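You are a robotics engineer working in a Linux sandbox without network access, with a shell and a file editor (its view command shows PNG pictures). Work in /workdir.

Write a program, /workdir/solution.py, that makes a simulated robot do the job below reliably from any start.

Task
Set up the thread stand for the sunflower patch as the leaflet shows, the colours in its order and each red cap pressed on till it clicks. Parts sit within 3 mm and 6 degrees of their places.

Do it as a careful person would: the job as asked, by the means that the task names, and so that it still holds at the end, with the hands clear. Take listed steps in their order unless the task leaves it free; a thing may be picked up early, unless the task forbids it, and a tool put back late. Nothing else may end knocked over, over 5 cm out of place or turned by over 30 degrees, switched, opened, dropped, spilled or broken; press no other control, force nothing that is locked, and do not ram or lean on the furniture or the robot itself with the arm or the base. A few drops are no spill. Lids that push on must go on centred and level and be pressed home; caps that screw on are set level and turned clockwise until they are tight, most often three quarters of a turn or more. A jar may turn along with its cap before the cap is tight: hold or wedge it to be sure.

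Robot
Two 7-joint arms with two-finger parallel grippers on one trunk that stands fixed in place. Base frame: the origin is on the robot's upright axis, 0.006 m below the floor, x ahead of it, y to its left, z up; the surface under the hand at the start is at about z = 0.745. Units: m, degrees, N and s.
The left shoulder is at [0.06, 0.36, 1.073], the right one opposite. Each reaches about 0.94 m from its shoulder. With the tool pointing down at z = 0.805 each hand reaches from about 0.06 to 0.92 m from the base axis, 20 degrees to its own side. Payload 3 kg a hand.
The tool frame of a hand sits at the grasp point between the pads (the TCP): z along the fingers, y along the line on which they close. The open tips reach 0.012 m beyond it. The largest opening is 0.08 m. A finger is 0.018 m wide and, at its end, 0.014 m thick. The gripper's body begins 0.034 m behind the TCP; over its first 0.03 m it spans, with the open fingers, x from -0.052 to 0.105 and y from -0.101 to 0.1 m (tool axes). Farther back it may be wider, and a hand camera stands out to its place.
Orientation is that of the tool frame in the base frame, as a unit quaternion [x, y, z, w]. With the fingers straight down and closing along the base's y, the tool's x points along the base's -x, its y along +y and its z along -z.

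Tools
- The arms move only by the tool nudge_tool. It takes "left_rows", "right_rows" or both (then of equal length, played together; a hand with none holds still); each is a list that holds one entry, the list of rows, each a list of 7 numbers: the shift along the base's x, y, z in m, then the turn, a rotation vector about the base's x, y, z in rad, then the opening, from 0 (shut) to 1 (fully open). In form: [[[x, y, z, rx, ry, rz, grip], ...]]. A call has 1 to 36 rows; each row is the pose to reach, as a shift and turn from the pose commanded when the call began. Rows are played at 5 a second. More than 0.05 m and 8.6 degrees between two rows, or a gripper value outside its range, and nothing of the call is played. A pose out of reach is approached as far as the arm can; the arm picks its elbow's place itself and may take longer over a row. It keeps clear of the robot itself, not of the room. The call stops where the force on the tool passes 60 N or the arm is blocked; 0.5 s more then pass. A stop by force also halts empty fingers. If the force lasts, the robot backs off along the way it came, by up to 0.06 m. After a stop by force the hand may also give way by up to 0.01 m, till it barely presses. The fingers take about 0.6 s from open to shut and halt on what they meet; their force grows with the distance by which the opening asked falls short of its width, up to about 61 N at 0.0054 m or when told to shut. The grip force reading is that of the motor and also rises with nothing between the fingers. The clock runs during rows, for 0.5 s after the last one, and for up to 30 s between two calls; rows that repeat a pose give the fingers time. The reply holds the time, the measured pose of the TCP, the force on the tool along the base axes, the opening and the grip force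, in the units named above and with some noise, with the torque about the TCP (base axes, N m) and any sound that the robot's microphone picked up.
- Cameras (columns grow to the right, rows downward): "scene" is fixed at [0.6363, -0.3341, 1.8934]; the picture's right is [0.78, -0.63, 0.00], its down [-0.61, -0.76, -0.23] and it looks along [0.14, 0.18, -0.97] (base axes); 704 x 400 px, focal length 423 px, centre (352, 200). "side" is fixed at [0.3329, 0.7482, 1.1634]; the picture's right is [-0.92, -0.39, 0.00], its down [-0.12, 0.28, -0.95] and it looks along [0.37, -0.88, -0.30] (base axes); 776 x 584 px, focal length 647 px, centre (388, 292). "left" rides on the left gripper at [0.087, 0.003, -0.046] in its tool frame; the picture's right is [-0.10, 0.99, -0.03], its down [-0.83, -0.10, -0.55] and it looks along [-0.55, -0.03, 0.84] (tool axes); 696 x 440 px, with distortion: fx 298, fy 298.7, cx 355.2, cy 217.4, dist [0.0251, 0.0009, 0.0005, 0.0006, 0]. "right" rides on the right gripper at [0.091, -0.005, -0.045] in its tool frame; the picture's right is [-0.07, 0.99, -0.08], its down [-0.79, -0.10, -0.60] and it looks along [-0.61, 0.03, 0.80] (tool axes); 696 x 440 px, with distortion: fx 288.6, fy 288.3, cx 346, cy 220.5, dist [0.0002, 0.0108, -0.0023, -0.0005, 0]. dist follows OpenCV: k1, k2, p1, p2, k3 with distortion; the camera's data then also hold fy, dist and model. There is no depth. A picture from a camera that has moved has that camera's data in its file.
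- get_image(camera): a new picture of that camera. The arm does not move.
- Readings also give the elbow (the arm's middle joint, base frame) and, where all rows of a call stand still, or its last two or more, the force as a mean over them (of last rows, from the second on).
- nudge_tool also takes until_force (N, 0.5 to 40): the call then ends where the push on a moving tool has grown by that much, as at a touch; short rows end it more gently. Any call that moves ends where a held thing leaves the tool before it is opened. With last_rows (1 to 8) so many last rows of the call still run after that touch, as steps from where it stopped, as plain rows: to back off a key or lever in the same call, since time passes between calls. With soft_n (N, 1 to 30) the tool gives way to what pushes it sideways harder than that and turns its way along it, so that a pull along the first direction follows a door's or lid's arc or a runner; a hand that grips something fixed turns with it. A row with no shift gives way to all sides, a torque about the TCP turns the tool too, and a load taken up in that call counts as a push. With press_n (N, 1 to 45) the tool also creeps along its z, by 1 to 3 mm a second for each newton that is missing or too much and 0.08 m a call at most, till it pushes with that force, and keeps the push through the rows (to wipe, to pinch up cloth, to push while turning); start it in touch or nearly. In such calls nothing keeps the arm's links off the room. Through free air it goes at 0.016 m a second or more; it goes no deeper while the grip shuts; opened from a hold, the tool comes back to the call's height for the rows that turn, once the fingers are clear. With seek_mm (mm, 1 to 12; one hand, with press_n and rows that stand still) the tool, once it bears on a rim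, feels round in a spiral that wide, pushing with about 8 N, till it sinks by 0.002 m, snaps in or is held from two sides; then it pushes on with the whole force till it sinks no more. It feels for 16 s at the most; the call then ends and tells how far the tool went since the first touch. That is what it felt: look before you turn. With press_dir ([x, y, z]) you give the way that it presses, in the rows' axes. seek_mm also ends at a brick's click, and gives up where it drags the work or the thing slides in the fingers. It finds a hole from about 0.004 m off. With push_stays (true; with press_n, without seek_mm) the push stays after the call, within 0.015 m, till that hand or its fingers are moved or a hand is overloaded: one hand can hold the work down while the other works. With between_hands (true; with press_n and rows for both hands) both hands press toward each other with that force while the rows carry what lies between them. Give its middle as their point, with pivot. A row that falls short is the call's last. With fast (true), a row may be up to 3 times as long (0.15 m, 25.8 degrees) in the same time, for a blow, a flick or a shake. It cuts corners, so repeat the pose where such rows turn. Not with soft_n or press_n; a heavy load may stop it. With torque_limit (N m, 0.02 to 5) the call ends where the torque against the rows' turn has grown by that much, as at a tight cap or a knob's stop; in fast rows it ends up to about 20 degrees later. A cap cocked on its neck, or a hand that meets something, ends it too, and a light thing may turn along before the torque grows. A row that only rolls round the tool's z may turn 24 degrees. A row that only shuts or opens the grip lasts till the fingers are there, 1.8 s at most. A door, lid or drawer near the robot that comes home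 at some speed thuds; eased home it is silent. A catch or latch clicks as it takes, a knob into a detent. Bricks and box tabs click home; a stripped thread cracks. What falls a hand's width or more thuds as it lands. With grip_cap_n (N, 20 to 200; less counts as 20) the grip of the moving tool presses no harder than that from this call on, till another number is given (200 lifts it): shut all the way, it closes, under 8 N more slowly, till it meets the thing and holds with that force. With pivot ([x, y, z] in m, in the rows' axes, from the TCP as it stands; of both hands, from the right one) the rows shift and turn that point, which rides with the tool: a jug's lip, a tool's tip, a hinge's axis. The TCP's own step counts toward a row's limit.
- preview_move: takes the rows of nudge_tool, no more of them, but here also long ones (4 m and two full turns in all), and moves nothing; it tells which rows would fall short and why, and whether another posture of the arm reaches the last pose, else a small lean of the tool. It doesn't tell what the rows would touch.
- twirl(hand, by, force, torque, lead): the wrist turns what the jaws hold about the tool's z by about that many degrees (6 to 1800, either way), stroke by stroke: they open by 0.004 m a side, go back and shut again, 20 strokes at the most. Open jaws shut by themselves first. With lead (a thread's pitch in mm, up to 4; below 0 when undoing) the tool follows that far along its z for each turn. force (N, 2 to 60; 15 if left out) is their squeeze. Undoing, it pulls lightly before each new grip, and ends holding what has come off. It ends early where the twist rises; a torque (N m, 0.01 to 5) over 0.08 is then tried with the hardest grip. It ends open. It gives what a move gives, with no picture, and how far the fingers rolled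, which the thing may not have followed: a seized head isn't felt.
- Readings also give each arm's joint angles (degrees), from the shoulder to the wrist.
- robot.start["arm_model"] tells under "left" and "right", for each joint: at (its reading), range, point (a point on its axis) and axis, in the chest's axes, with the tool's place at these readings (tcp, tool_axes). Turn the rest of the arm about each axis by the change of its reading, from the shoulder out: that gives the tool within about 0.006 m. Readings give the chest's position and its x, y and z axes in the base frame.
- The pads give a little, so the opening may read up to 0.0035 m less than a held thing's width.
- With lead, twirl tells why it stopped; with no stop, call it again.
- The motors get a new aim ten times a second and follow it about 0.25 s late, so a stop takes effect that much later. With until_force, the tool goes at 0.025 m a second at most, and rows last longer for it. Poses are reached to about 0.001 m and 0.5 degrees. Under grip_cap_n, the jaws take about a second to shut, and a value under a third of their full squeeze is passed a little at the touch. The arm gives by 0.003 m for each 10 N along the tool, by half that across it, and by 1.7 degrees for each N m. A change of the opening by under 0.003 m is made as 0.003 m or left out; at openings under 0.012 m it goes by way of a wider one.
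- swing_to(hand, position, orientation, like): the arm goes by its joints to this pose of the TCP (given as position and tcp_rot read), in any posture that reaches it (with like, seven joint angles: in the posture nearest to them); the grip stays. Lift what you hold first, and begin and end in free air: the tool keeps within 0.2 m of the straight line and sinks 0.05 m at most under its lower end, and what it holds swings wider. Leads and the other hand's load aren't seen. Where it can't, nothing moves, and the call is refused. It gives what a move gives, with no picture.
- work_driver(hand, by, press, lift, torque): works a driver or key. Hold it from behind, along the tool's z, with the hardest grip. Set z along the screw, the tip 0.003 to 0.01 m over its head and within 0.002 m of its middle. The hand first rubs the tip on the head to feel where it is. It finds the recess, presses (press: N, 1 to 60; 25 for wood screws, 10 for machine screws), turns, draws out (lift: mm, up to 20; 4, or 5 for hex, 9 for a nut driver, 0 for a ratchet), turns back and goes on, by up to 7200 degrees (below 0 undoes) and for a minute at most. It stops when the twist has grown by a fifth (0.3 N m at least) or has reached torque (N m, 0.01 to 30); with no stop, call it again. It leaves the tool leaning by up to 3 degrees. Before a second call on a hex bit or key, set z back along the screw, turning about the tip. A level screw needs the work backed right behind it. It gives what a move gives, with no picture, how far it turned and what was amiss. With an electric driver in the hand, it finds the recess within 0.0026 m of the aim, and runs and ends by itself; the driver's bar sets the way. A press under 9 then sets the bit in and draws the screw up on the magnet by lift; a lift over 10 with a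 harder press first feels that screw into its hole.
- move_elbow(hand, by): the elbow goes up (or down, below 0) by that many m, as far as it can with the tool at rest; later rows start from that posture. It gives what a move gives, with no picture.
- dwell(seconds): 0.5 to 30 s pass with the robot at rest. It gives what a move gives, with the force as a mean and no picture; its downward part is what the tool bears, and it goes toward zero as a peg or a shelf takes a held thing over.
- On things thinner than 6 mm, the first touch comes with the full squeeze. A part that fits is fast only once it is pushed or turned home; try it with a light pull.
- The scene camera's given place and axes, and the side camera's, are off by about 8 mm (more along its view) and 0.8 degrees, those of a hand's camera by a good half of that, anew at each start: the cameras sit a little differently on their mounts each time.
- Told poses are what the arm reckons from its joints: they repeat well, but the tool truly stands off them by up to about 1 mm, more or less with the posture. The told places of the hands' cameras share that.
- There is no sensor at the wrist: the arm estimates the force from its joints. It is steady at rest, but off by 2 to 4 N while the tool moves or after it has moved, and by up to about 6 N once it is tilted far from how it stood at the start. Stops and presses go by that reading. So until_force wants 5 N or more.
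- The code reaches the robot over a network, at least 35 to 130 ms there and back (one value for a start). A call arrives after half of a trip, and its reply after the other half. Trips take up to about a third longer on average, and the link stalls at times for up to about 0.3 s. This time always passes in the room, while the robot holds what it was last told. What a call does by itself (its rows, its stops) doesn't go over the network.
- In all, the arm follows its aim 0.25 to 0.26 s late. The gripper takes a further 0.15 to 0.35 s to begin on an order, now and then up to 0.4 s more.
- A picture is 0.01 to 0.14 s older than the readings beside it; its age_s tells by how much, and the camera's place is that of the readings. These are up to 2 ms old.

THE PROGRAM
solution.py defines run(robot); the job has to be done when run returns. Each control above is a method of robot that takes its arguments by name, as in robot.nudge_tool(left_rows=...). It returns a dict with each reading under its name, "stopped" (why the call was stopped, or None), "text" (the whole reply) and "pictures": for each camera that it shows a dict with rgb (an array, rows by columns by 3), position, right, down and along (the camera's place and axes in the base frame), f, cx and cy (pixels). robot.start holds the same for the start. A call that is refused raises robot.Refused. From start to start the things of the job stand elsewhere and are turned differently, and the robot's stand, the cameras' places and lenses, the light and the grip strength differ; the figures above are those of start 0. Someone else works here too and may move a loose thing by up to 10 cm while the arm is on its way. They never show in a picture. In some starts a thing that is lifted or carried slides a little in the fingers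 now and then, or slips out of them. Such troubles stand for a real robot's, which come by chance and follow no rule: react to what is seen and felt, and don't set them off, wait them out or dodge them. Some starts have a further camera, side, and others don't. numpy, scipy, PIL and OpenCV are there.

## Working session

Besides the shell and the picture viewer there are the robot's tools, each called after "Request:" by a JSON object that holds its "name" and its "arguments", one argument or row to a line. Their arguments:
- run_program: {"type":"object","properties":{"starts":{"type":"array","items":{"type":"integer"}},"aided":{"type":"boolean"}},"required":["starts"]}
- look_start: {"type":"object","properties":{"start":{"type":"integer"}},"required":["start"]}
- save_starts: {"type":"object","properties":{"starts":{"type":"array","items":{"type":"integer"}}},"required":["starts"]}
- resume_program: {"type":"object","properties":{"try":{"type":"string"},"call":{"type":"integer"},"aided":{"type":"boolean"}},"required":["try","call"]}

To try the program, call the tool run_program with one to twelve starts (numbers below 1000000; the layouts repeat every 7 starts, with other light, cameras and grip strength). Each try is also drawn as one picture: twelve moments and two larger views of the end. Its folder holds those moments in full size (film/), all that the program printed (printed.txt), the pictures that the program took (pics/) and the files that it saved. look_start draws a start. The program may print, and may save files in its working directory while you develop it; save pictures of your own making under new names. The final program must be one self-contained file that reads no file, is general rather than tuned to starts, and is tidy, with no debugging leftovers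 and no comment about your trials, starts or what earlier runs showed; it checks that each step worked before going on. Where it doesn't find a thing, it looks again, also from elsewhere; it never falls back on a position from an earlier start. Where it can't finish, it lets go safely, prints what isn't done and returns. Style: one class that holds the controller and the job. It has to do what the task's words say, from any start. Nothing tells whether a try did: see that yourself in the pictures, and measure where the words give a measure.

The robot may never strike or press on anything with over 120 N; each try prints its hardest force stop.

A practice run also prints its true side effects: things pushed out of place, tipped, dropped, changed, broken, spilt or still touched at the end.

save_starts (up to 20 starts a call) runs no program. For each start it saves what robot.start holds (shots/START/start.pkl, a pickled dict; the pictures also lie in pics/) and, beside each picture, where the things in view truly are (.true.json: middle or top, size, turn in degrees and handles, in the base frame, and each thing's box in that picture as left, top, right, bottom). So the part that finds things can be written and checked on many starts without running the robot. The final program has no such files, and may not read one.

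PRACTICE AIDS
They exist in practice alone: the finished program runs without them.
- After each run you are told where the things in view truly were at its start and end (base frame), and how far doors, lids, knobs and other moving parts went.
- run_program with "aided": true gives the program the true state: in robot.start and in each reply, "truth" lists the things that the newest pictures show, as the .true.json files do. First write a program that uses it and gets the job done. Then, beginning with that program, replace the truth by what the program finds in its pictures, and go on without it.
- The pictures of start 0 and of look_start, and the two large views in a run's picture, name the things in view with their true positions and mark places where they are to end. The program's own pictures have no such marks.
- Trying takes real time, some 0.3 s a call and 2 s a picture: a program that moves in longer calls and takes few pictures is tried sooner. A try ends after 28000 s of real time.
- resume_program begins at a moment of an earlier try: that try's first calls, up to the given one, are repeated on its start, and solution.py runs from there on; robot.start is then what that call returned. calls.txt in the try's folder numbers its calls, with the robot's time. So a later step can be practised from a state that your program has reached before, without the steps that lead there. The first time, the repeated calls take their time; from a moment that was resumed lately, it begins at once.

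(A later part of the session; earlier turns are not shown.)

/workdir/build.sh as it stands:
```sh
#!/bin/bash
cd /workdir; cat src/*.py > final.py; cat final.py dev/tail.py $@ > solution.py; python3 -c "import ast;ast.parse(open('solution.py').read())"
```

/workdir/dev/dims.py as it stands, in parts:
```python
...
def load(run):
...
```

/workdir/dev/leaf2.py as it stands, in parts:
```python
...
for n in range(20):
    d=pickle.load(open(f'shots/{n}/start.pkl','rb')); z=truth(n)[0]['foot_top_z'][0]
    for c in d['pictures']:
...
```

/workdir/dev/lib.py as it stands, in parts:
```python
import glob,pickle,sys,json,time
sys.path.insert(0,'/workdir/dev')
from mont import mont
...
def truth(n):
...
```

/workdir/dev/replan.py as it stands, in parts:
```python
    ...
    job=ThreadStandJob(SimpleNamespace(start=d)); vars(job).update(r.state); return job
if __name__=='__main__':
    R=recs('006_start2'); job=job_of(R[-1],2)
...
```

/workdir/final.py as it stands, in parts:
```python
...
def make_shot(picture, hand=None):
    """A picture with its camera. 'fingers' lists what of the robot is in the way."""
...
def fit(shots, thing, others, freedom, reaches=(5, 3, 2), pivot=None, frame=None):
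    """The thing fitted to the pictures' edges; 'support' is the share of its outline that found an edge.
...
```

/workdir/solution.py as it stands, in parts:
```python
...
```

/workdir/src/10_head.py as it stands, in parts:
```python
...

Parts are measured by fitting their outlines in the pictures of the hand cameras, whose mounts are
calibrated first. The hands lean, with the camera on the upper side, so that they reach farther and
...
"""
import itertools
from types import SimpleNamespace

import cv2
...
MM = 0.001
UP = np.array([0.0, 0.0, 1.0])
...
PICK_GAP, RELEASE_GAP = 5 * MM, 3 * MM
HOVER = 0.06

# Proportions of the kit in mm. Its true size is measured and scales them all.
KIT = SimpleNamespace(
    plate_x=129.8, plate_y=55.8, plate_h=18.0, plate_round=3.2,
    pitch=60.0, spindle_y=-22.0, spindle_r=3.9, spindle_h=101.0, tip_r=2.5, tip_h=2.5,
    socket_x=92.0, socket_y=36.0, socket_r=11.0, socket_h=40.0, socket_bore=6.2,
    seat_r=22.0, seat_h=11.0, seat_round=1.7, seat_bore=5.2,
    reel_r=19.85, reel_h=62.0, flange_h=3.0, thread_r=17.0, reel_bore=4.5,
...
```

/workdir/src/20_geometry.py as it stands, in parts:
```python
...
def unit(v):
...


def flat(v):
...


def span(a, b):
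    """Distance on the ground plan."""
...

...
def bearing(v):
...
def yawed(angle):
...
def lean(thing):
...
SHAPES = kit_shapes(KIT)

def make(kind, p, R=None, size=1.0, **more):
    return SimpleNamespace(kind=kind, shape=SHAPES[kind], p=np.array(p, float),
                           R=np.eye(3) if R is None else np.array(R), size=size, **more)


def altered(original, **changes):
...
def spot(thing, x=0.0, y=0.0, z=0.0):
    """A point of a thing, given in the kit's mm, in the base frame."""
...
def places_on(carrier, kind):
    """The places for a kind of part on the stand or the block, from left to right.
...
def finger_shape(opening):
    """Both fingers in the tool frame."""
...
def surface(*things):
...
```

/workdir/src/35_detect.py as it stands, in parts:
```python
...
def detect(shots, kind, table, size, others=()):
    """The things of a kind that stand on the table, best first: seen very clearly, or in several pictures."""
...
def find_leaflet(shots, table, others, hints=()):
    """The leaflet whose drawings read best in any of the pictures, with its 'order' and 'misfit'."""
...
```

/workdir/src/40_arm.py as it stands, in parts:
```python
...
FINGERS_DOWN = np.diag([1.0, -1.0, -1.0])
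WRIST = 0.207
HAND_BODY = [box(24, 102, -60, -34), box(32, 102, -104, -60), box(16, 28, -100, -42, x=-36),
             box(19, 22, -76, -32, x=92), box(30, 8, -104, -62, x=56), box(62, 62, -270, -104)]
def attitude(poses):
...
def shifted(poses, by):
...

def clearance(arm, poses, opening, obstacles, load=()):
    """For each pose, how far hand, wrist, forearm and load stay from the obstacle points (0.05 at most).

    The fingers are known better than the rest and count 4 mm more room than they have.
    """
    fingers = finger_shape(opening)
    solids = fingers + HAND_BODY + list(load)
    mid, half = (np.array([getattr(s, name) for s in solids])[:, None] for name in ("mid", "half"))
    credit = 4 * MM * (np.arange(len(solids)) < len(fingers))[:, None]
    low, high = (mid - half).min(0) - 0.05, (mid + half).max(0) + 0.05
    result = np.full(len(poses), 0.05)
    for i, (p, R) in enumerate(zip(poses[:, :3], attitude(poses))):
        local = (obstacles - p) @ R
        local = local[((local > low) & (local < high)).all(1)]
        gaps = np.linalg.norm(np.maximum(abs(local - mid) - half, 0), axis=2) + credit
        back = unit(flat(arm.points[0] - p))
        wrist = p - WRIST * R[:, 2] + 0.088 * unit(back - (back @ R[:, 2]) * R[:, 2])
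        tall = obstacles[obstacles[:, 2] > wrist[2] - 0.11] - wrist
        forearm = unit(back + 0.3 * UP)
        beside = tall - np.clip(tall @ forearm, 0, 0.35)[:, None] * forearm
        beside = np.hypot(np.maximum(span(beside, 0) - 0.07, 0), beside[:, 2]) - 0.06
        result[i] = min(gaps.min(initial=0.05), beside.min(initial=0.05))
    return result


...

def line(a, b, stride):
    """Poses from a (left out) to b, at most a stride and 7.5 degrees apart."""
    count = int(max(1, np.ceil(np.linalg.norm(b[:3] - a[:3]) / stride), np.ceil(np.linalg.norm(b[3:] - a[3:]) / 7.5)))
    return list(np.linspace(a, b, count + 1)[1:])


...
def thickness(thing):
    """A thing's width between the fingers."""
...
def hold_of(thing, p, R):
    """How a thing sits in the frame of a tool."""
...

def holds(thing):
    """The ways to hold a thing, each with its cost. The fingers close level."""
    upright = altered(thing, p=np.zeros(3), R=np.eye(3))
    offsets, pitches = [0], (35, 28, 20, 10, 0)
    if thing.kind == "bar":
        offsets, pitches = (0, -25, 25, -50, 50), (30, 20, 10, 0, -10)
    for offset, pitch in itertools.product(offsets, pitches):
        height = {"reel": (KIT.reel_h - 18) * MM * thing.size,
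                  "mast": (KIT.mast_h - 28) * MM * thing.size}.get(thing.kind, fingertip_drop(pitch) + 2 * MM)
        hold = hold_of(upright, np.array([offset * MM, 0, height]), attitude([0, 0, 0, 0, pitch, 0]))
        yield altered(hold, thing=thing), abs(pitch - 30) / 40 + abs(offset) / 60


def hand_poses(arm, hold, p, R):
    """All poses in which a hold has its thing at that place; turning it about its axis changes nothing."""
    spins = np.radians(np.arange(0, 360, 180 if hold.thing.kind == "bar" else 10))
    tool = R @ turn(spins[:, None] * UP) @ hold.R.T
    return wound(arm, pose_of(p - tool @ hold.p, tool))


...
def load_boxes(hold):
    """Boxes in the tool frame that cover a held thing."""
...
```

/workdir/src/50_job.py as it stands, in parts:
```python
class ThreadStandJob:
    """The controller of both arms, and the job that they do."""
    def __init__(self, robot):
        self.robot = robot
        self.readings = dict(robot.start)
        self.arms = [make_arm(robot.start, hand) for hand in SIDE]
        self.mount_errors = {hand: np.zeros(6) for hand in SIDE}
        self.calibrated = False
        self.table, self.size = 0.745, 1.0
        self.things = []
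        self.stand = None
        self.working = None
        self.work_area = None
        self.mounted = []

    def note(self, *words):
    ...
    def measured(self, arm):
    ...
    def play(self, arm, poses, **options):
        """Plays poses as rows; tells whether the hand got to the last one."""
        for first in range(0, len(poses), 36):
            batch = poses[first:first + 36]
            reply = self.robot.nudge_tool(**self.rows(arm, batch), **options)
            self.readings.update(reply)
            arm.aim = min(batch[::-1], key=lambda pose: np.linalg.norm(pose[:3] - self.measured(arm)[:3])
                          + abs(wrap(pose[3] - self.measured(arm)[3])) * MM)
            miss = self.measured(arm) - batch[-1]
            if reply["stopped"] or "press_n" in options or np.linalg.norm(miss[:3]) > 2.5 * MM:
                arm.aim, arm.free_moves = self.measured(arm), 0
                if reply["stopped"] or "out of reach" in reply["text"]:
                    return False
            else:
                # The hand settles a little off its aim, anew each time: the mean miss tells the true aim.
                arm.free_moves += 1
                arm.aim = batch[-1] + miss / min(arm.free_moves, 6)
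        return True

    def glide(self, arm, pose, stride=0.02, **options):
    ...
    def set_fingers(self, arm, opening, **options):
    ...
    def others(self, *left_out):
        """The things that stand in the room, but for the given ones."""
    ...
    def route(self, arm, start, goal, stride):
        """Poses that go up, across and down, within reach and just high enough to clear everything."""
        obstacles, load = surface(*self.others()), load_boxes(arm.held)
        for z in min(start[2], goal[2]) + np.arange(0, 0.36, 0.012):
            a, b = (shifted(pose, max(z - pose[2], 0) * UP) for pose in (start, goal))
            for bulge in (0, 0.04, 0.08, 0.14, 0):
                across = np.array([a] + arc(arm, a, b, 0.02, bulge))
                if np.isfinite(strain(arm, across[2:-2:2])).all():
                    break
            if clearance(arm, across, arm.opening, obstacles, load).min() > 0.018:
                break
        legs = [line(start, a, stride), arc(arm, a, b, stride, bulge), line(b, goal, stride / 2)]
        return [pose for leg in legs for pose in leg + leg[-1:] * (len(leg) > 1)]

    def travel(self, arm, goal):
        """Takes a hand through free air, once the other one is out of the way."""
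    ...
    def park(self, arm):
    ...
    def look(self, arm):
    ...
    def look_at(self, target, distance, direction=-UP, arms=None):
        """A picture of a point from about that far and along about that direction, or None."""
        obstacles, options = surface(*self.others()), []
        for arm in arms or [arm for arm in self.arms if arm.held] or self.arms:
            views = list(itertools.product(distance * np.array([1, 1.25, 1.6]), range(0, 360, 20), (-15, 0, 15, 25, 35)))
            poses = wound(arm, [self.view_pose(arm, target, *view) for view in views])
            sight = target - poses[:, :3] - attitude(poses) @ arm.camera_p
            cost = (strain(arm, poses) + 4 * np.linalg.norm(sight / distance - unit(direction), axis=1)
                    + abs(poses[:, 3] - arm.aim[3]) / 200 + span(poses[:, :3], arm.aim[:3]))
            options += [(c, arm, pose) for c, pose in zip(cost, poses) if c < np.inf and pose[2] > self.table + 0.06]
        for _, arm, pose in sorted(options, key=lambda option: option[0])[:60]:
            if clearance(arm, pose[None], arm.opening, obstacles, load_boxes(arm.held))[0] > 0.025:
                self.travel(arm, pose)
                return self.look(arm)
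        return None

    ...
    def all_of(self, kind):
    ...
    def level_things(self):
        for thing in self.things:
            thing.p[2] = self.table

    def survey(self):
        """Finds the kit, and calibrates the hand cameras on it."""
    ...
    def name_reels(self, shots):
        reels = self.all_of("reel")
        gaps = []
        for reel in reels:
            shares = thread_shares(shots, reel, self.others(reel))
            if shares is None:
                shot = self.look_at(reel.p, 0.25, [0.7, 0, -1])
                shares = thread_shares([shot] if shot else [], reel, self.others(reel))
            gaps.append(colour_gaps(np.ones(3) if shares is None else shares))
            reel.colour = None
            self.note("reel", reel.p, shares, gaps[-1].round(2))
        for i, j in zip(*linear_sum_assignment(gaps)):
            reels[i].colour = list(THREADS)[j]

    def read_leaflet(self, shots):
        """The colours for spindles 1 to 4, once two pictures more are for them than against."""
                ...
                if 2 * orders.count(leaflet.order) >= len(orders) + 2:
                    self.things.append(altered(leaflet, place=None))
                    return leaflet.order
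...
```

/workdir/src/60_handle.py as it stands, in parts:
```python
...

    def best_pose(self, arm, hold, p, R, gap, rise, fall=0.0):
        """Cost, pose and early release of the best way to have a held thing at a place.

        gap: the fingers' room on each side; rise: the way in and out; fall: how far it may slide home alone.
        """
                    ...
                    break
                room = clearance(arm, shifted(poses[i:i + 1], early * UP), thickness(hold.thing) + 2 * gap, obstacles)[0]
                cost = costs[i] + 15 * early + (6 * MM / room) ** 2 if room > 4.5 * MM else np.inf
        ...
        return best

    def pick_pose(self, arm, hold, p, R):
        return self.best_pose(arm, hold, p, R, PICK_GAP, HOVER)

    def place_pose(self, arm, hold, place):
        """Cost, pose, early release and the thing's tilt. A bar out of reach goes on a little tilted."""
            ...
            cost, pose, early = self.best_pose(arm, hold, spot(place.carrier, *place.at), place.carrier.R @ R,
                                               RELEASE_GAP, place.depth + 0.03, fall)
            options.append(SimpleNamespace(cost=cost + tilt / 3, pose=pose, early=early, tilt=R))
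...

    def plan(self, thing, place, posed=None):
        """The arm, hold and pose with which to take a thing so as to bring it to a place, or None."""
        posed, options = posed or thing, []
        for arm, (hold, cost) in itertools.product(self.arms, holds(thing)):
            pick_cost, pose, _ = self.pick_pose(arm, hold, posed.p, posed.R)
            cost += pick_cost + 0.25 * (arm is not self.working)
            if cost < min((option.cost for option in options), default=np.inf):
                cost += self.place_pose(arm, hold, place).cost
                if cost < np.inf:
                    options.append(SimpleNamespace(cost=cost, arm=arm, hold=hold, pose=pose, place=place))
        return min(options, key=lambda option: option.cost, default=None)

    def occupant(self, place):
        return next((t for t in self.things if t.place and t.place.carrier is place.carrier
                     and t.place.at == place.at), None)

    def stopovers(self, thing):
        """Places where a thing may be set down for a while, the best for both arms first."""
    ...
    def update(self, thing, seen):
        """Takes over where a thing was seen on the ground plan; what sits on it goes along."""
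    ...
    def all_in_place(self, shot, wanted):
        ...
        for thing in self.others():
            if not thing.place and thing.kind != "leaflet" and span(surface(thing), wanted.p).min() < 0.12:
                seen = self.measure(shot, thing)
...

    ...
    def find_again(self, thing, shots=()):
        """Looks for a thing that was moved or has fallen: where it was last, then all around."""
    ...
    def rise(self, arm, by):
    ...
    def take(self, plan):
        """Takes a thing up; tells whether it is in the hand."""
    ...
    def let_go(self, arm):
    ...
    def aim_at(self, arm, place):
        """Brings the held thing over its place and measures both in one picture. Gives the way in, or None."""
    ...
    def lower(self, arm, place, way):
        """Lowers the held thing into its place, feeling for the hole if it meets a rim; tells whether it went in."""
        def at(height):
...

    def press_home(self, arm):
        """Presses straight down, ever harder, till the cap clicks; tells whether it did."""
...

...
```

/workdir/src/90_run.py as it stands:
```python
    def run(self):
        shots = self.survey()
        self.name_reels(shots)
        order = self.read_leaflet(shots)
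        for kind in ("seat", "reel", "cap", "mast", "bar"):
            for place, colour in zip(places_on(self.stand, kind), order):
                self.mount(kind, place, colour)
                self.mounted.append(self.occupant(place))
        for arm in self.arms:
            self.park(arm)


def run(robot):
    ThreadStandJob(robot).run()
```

View /workdir/v/a.jpg

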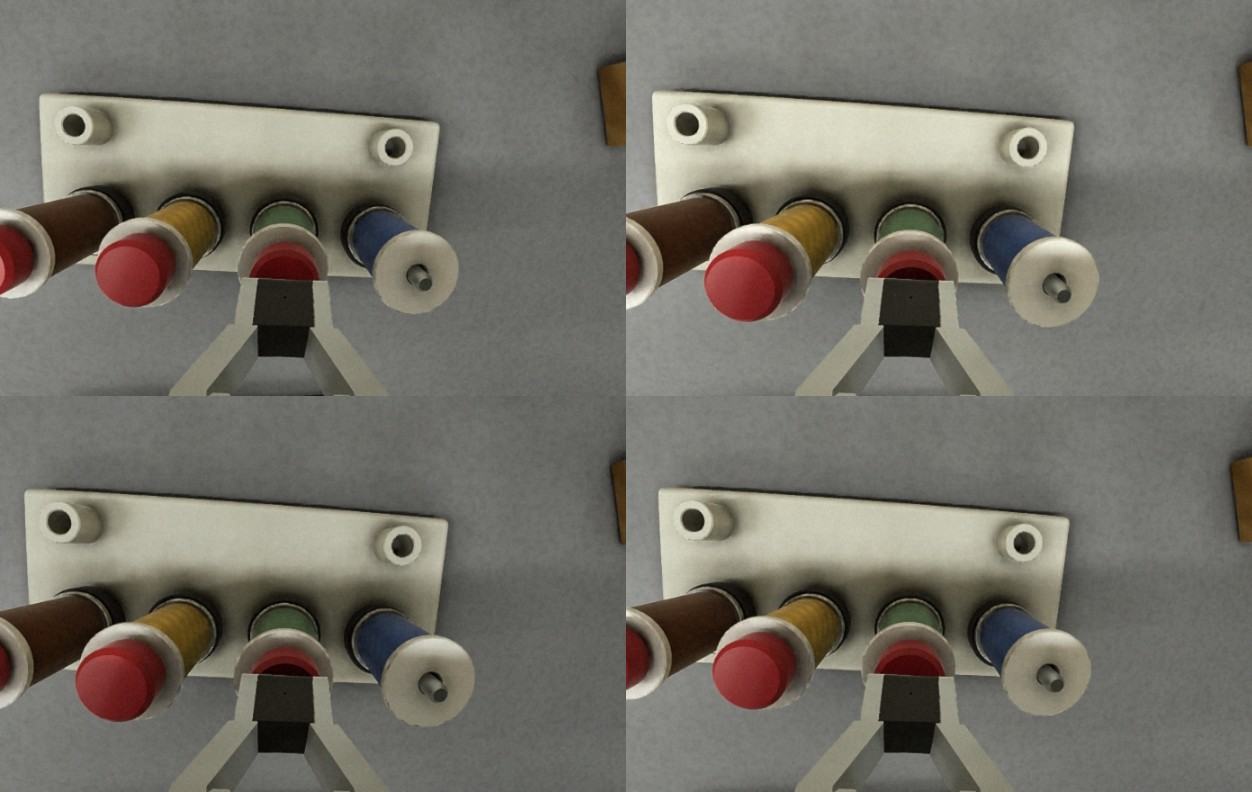

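```bash
cd /workdir && python3 - <<'E'
import re
def sub(f,a,b,n=1):
    s=open(f).read(); assert s.count(a)>=1,(f,a); s=s.replace(a,b) if n==0 else s.replace(a,b,n); open(f,'w').write(s)
A='src/40_arm.py'; J='src/50_job.py'; H='src/60_handle.py'
s=open(A).read()
i=s.index('def clearance('); j=s.index('def line(')
s=s[:i]+'''def clearance(arm, poses, opening, obstacles, table, load=()):
    """For each pose, how far hand, wrist, forearm and load stay from the obstacle points (0.05 at most).

    The fingers are known better than the rest and count 4 mm more room than they have.
    Only they and the load may come near the table.
    """
    fingers = finger_shape(opening)
    solids = fingers + HAND_BODY + list(load)
    mid, half = (np.array([getattr(s, name) for s in solids])[:, None] for name in ("mid", "half"))
    credit = 4 * MM * (np.arange(len(solids)) < len(fingers))[:, None]
    body = slice(len(fingers), len(fingers) + len(HAND_BODY))
    low, high = (mid - half).min(0) - 0.05, (mid + half).max(0) + 0.05
    result = np.full(len(poses), 0.05)
    for i, (p, R) in enumerate(zip(poses[:, :3], attitude(poses))):
        local = (obstacles - p) @ R
        local = local[((local > low) & (local < high)).all(1)]
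        gaps = np.linalg.norm(np.maximum(abs(local - mid) - half, 0), axis=2) + credit
        back = unit(flat(arm.points[0] - p))
        wrist = p - WRIST * R[:, 2] + 0.088 * unit(back - (back @ R[:, 2]) * R[:, 2])
        tall = obstacles[obstacles[:, 2] > wrist[2] - 0.11] - wrist
        forearm = unit(back + 0.3 * UP)
        beside = tall - np.clip(tall @ forearm, 0, 0.35)[:, None] * forearm
        beside = np.hypot(np.maximum(span(beside, 0) - 0.07, 0), beside[:, 2]) - 0.06
        lowest = min(p[2] + (mid[body] @ R[2] - half[body] @ abs(R[2])).min(), wrist[2] - 0.06)
        result[i] = min(gaps.min(initial=0.05), beside.min(initial=0.05), lowest - table)
    return result


def fingertip_drop(pitch):
    """How far the fingers' lowest edge lies under the TCP."""
    return abs(attitude([0, 0, 0, 0, pitch, 0])[2]) @ abs(FINGERTIP_EDGE)


'''+s[j:]
s=s.replace("WRIST = 0.207\n","FINGERTIP_EDGE = np.array([-9, 0, 12]) * MM\nWRIST = 0.207\n")
i=s.index('def holds('); j=s.index('def hand_poses(')
s=s[:i]+'''def hold_at(thing, point, pitch):
    """The hold with the TCP at a point in a thing's own frame, and the hand so pitched while the thing is upright."""
    upright = altered(thing, p=np.zeros(3), R=np.eye(3))
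    return altered(hold_of(upright, np.array(point), attitude([0, 0, 0, 0, pitch, 0])), thing=thing)


def holds(thing):
    """The ways to hold a thing, each with its cost, the best first. The fingers close level."""
    offsets, pitches = [0], (50, 42, 35, 28, 20, 10, 0)
    if thing.kind == "bar":
        offsets, pitches = (0, -25, 25, -50, 50), (30, 20, 10, 0, -10)
    heights = {"reel": KIT.reel_h - np.array([18, 4]), "mast": [KIT.mast_h - 28]}.get(thing.kind, [0])
    options = []
    for offset, pitch, (rank, height) in itertools.product(offsets, pitches, enumerate(heights)):
        height = max(height * MM * thing.size, fingertip_drop(pitch) + 2 * MM)
        options.append((hold_at(thing, [offset * MM, 0, height], pitch), abs(pitch - 30) / 40 + abs(offset) / 60 + rank))
    return sorted(options, key=lambda option: option[1])


'''+s[j:]
open(A,'w').write(s)
sub(J,"arm.opening, obstacles, load).min()","arm.opening, obstacles, self.table, load).min()")
sub(J,"arm.opening, obstacles, load_boxes(arm.held))","arm.opening, obstacles, self.table, load_boxes(arm.held))")
sub(J,"        self.mounted = []\n","        self.order = []\n        self.mounted = []\n        self.clicks = 0\n")
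sub(J,"            self.readings.update(reply)\n","            self.readings.update(reply)\n            self.clicks += bool(re.search(r\"heard:.*(snap|click)\", reply[\"text\"]))\n")
sub('src/10_head.py',"import itertools\n","import itertools\nimport re\n")

sub(H,"def best_pose(self, arm, hold, p, R, gap, rise, fall=0.0):","def best_pose(self, arm, hold, p, R, opening, rise, fall=0.0):")
sub(H,"gap: the fingers' room on each side; rise:","rise:")
sub(H,"thickness(hold.thing) + 2 * gap, obstacles)[0]","opening, obstacles, self.table)[0]")
sub(H,"p, R, PICK_GAP, HOVER)","p, R, thickness(hold.thing) + 2 * PICK_GAP, HOVER)")
sub(H,"                                               RELEASE_GAP, place.depth","                                               thickness(hold.thing) + 2 * RELEASE_GAP, place.depth")
s=open(H).read()
i=s.index('    def plan(self'); j=s.index('    def occupant(')
s=s[:i]+'''    def plan(self, thing, place, posed=None):
        """The arm, hold and pose with which to take a thing so as to bring it to a place, or None."""
        posed, best, limit = posed or thing, None, np.inf
        for (hold, cost), arm in itertools.product(holds(thing), self.arms):
            cost += 0.25 * (arm is not self.working)
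            if cost < limit:
                pick_cost, pose, _ = self.pick_pose(arm, hold, posed.p, posed.R)
                cost += pick_cost
            if cost < limit:
                cost += self.place_pose(arm, hold, place).cost
            if cost < limit:
                best, limit = SimpleNamespace(cost=cost, arm=arm, hold=hold, pose=pose, place=place), cost
        return best

'''+s[j:]
s=s.replace("span(surface(thing), wanted.p).min() < 0.12","span(surface(thing), wanted.p).min() < 0.2")
i=s.index('    def press_home(')
s=s[:i]+'''    def sits_home(self, shots, thing):
        """Whether the pictures show a thing where it is believed to be; None if they don't show the place."""
        seen = fit(shots, thing, self.others(thing), (1, 1, 5, 1, 1, 0, 0))
        self.note("placed", thing.kind, (seen.p - thing.p) / MM, lean(seen), seen.support, seen.share)
        return None if seen.share < 0.2 else bool(seen.support > 0.45 and np.linalg.norm(seen.p - thing.p) < 5 * MM)

    def put(self, arm, place):
        """Puts the held thing in a place, aiming a little aside after each miss; tells whether the hand is empty."""
        thing = arm.held.thing
        for aside in FEELING_STEPS:
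            way = self.aim_at(arm, place)
            if way is None:
                break
            way.pose = shifted(way.pose, yawed(way.pose[3])[:, :2] @ aside)
            clicks = self.clicks
            if self.lower(arm, place, way):
                self.let_go(arm)
                thing.p, thing.R = spot(place.carrier, *place.at), place.carrier.R
                thing.place, thing.clicked = place if place.depth else None, self.clicks > clicks
                if self.sits_home([self.look(arm)], thing) is False:
                    self.find_again(thing)
            if arm.held is None:
                break
            self.rise(arm, way.pose[2] + place.depth + 0.02 - arm.aim[2])
        return arm.held is None

    def press_cap(self, cap):
        """Presses on a cap with the shut fingertips, ever harder, till it clicks."""
        options = []
        for arm, pitch in itertools.product(self.arms, (10, 20, 28, 35)):
            edge = attitude([0, 0, 0, 0, pitch, 0]) @ FINGERTIP_EDGE
            hold = hold_at(cap, KIT.cap_h * MM * cap.size * UP - edge, pitch)
            cost, pose, _ = self.best_pose(arm, hold, cap.p, cap.R, 0, HOVER)
            options.append((cost + (arm is not self.working) + abs(pitch - arm.aim[4]) / 100, arm, pose))
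        _, arm, pose = min(options, key=lambda option: option[0])
        if pose is None or not self.travel(arm, shifted(pose, 0.025 * UP)):
            return
        clicks = self.clicks
        self.set_fingers(arm, 0)
        if not self.glide(arm, shifted(pose, -8 * MM * UP), 3 * MM, until_force=6):
            for force in (20, 32, 45):
                if self.clicks == clicks:
                    self.play(arm, [arm.aim] * 7, press_n=force, press_dir=[0, 0, -1])
            for _ in range(4):  # press_n ends at 45 N, and the force may read some newtons too high
                if self.clicks == clicks and self.readings[arm.hand + "_contact_force"][2] < 52:
                    self.play(arm, [shifted(arm.aim, -1.5 * MM * UP)] * 3)
                    arm.aim = self.measured(arm)
            self.play(arm, [arm.aim] * 7, press_n=5, press_dir=[0, 0, -1])
        cap.clicked = self.clicks > clicks
        self.note("pressed", cap.clicked, (self.measured(arm) - pose)[:3] / MM)
        self.rise(arm, 0.05)

    def next_plan(self, kind):
        """The plan for the next part of a kind. The places are filled in turn, as far as that can be done."""
        places = list(zip(places_on(self.stand, kind), self.order))
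        if kind == "mast":  # the far socket first: the near one may serve to pass a mast to the other hand
            places.sort(key=lambda entry: -span(spot(self.stand, *entry[0].at), self.all_of("block")[0].p))
        for place, colour in places:
            parts = [t for t in self.all_of(kind) if not t.mounted and (kind != "reel" or t.colour == colour)]
            parts.sort(key=lambda t: -t.p[1])
            occupant = self.occupant(place)
            if occupant:
                occupant.mounted |= kind != "reel" or occupant.colour == colour
                continue
            for planner, part in itertools.product((self.plan, self.plan_stopover), parts):
                plan = planner(part, place)
                if plan:
                    self.note("plan", kind, place.at[0], plan.arm.hand, plan.cost, plan.pose, "" if plan.place is place else "STOPOVER")
                    return plan
        return None

    def mount_all(self, kind):
        """Does one step of the leaflet: gets all parts of a kind into their places on the stand."""
        count = len(places_on(self.stand, kind))
        for _ in range(3 * count + 9):
            plan = self.next_plan(kind)
            for cap in self.all_of("cap"):
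                if kind == "cap" and cap.mounted and not cap.clicked:
                    self.press_cap(cap)
            if plan is None:
                break
            if self.take(plan) and not self.put(plan.arm, plan.place):
                if not any(self.put(plan.arm, stop) for stop in self.stopovers(plan.hold.thing)):
                    break
        if sum(t.mounted for t in self.all_of(kind)) < count:
            raise RuntimeError(f"a {kind} could not be brought into its place")

'''
open(H,'w').write(s)
open('src/90_run.py','w').write('''    def assemble(self):
        for kind in ("seat", "reel", "cap", "mast", "bar"):
            self.mount_all(kind)

    def run(self):
        shots = self.survey()
        self.name_reels(shots)
        self.order = self.read_leaflet(shots)
        self.assemble()
        for arm in self.arms:
            self.park(arm)


def run(robot):
    ThreadStandJob(robot).run()
''')
sub(J,"        self.mounted = []\n","")
sub('src/20_geometry.py','''def make(kind, p, R=None, size=1.0, **more):
    return SimpleNamespace(kind=kind, shape=SHAPES[kind], p=np.array(p, float),
                           R=np.eye(3) if R is None else np.array(R), size=size, **more)''','''def make(kind, p, R=None, size=1.0):
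    return SimpleNamespace(kind=kind, shape=SHAPES[kind], p=np.array(p, float), R=np.eye(3) if R is None else np.array(R),
                           size=size, colour=None, place=None, mounted=False, clicked=False)''')
sub(J,"""        for thing in self.things:
            thing.place = None
""","")
sub(J,"            reel.colour = None\n","")
sub(J,"altered(leaflet, place=None)","leaflet")
sub('src/10_head.py',"HOVER = 0.06\n","""HOVER = 0.06
# Where a part is aimed at its place, ahead and to the left, one try after another.
FEELING_STEPS = MM * np.array([(0, 0), (0, 0), (1.4, 0), (-1.4, 0), (0, 1.4), (0, -1.4),
                               (2.8, 0), (-2.8, 0), (1.5, 2.4), (1.5, -2.4), (-1.5, 2.4), (-1.5, -2.4)])
""")
E
cat > dev/world.py <<'E'
import sys; sys.path.insert(0,'/workdir/dev')
from lib import *
import os
def world(n):
    d=pickle.load(open(f'/workdir/shots/{n}/start.pkl','rb'))
    job=ThreadStandJob(SimpleNamespace(start=d)); T=truth(n)
    st=[t for t in T if 'base' in t['name']][0]; job.table=z=st['foot_top_z'][0]; job.size=s=st['size'][0]/.26
    for t in T:
        k={'base':'stand'}.get(t['name'].split()[-1],t['name'].split()[-1])
        job.things.append(altered(make(k,[*t['centre'][:2],t['foot_top_z'][0]],yawed(t['yaw']),s),colour=t['name'].split()[0]))
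    job.stand=job.all_of('stand')[0]
    a,b=[m.p for m in job.all_of('mast')]
    job.things.append(make('block',[*((a+b)/2)[:2],z],yawed(bearing(b-a)),s))
    for m,pl in zip(job.all_of('mast'),places_on(job.things[-1],'mast')): m.place=pl
    sh=[make_shot(d['pictures'][c]) for c in('scene','side','left') if c in d['pictures']]
    for one in (sh[-1],sh[0]):
      for r in detect([one,altered(one)],'reel',z,s):
        if all(span(r.p,t.p)>0.035 for t in job.all_of('reel')): job.things.append(r)
    L=find_leaflet(sh,z,[]); job.things.append(L); job.order=L.order
    job.work_area = cv2.convexHull(np.float32([t.p[:2] for t in job.things if t.kind!='leaflet']))
    return job
def simulate(job,verbose=False,kinds=('seat','reel','cap','mast','bar')):
    out=[]
    for kind in kinds:
        for _ in range(8):
            t0=time.time(); pl=job.next_plan(kind); t0=time.time()-t0
            if not pl: break
            t=pl.hold.thing; w=job.place_pose(pl.arm,pl.hold,pl.place); job.working=pl.arm
            stop=pl.place.carrier is not job.stand
            if verbose or pl.cost>1.8 or stop or t0>8: out.append('%s%d %s c%.1f/%.1f p%.0f%s%s t%.0f'%(kind,pl.place.at[0],pl.arm.hand[0],pl.cost,w.cost,pl.pose[4],' hi'*(kind=='reel' and int(pl.pose[2]-t.p[2]>.05)),' STOP'*stop,t0))
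            t.p=spot(pl.place.carrier,*pl.place.at); t.R=pl.place.carrier.R; t.place=pl.place if pl.place.depth else None
        if sum(t.mounted for t in job.all_of(kind))<len(places_on(job.stand,kind)): out.append('FAIL %s (%d there)'%(kind,len(job.all_of(kind))))
    return out
if __name__=='__main__':
  for n in map(int,sys.argv[1:]):
    job=world(n); print('start',n,len(job.all_of('reel')),'; '.join(simulate(job)),flush=True)
E
export OMP_NUM_THREADS=1; (python3 dev/world.py 0 1 2 3 4 5 6 7 8 9 > /tmp/a.txt 2>&1 & python3 dev/world.py 10 11 12 13 14 15 16 17 18 19 > /tmp/b.txt 2>&1; wait); cat /tmp/a.txt /tmp/b.txt
```

```text
start 0 6 bar0 r c2.4/0.8 p-10 t2
start 1 6 
start 2 6 reel30 l c2.5/0.4 p28 hi t0; cap-90 r c1.9/1.0 p20 t0; bar0 r c2.6/0.6 p-10 t2
start 3 6 bar0 r c4.7/3.6 p10 t2
start 4 6 bar0 r c1.9/1.3 p30 t2
start 5 6 
start 6 6 reel-90 l c1.8/0.3 p35 t0; cap-30 r c2.1/1.0 p10 t1; cap90 r c2.7/0.9 p35 t0; bar0 r c2.4/0.6 p-10 t4
start 7 6 bar0 r c2.4/0.8 p-10 t3
start 8 6 
start 9 6 reel30 l c2.6/0.4 p28 hi t0; cap-90 r c1.9/1.0 p20 t0; bar0 r c2.6/0.6 p-10 t2
start 10 7 bar0 r c4.7/3.6 p10 t2
start 11 6 bar0 r c1.9/1.3 p30 t2
start 12 6 
start 13 6 cap-30 r c2.1/1.0 p10 t1; cap90 r c2.7/0.9 p35 t0; bar0 r c2.4/0.6 p-10 t3
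start 14 7 reel-30 l c2.2/0.4 p28 hi t0; bar0 r c2.4/0.8 p-10 t2
start 15 6 
start 16 6 reel30 l c2.5/0.4 p28 hi t0; cap-90 r c1.9/1.0 p20 t0; bar0 r c2.6/0.6 p-10 t2
start 17 6 bar0 r c4.7/3.6 p10 t2
start 18 6 reel-90 l c1.8/0.2 p28 hi t1; bar0 r c1.9/1.3 p30 t2
start 19 6 
```

```bash
cd /workdir && ./build.sh
```

```text
(no output)
```

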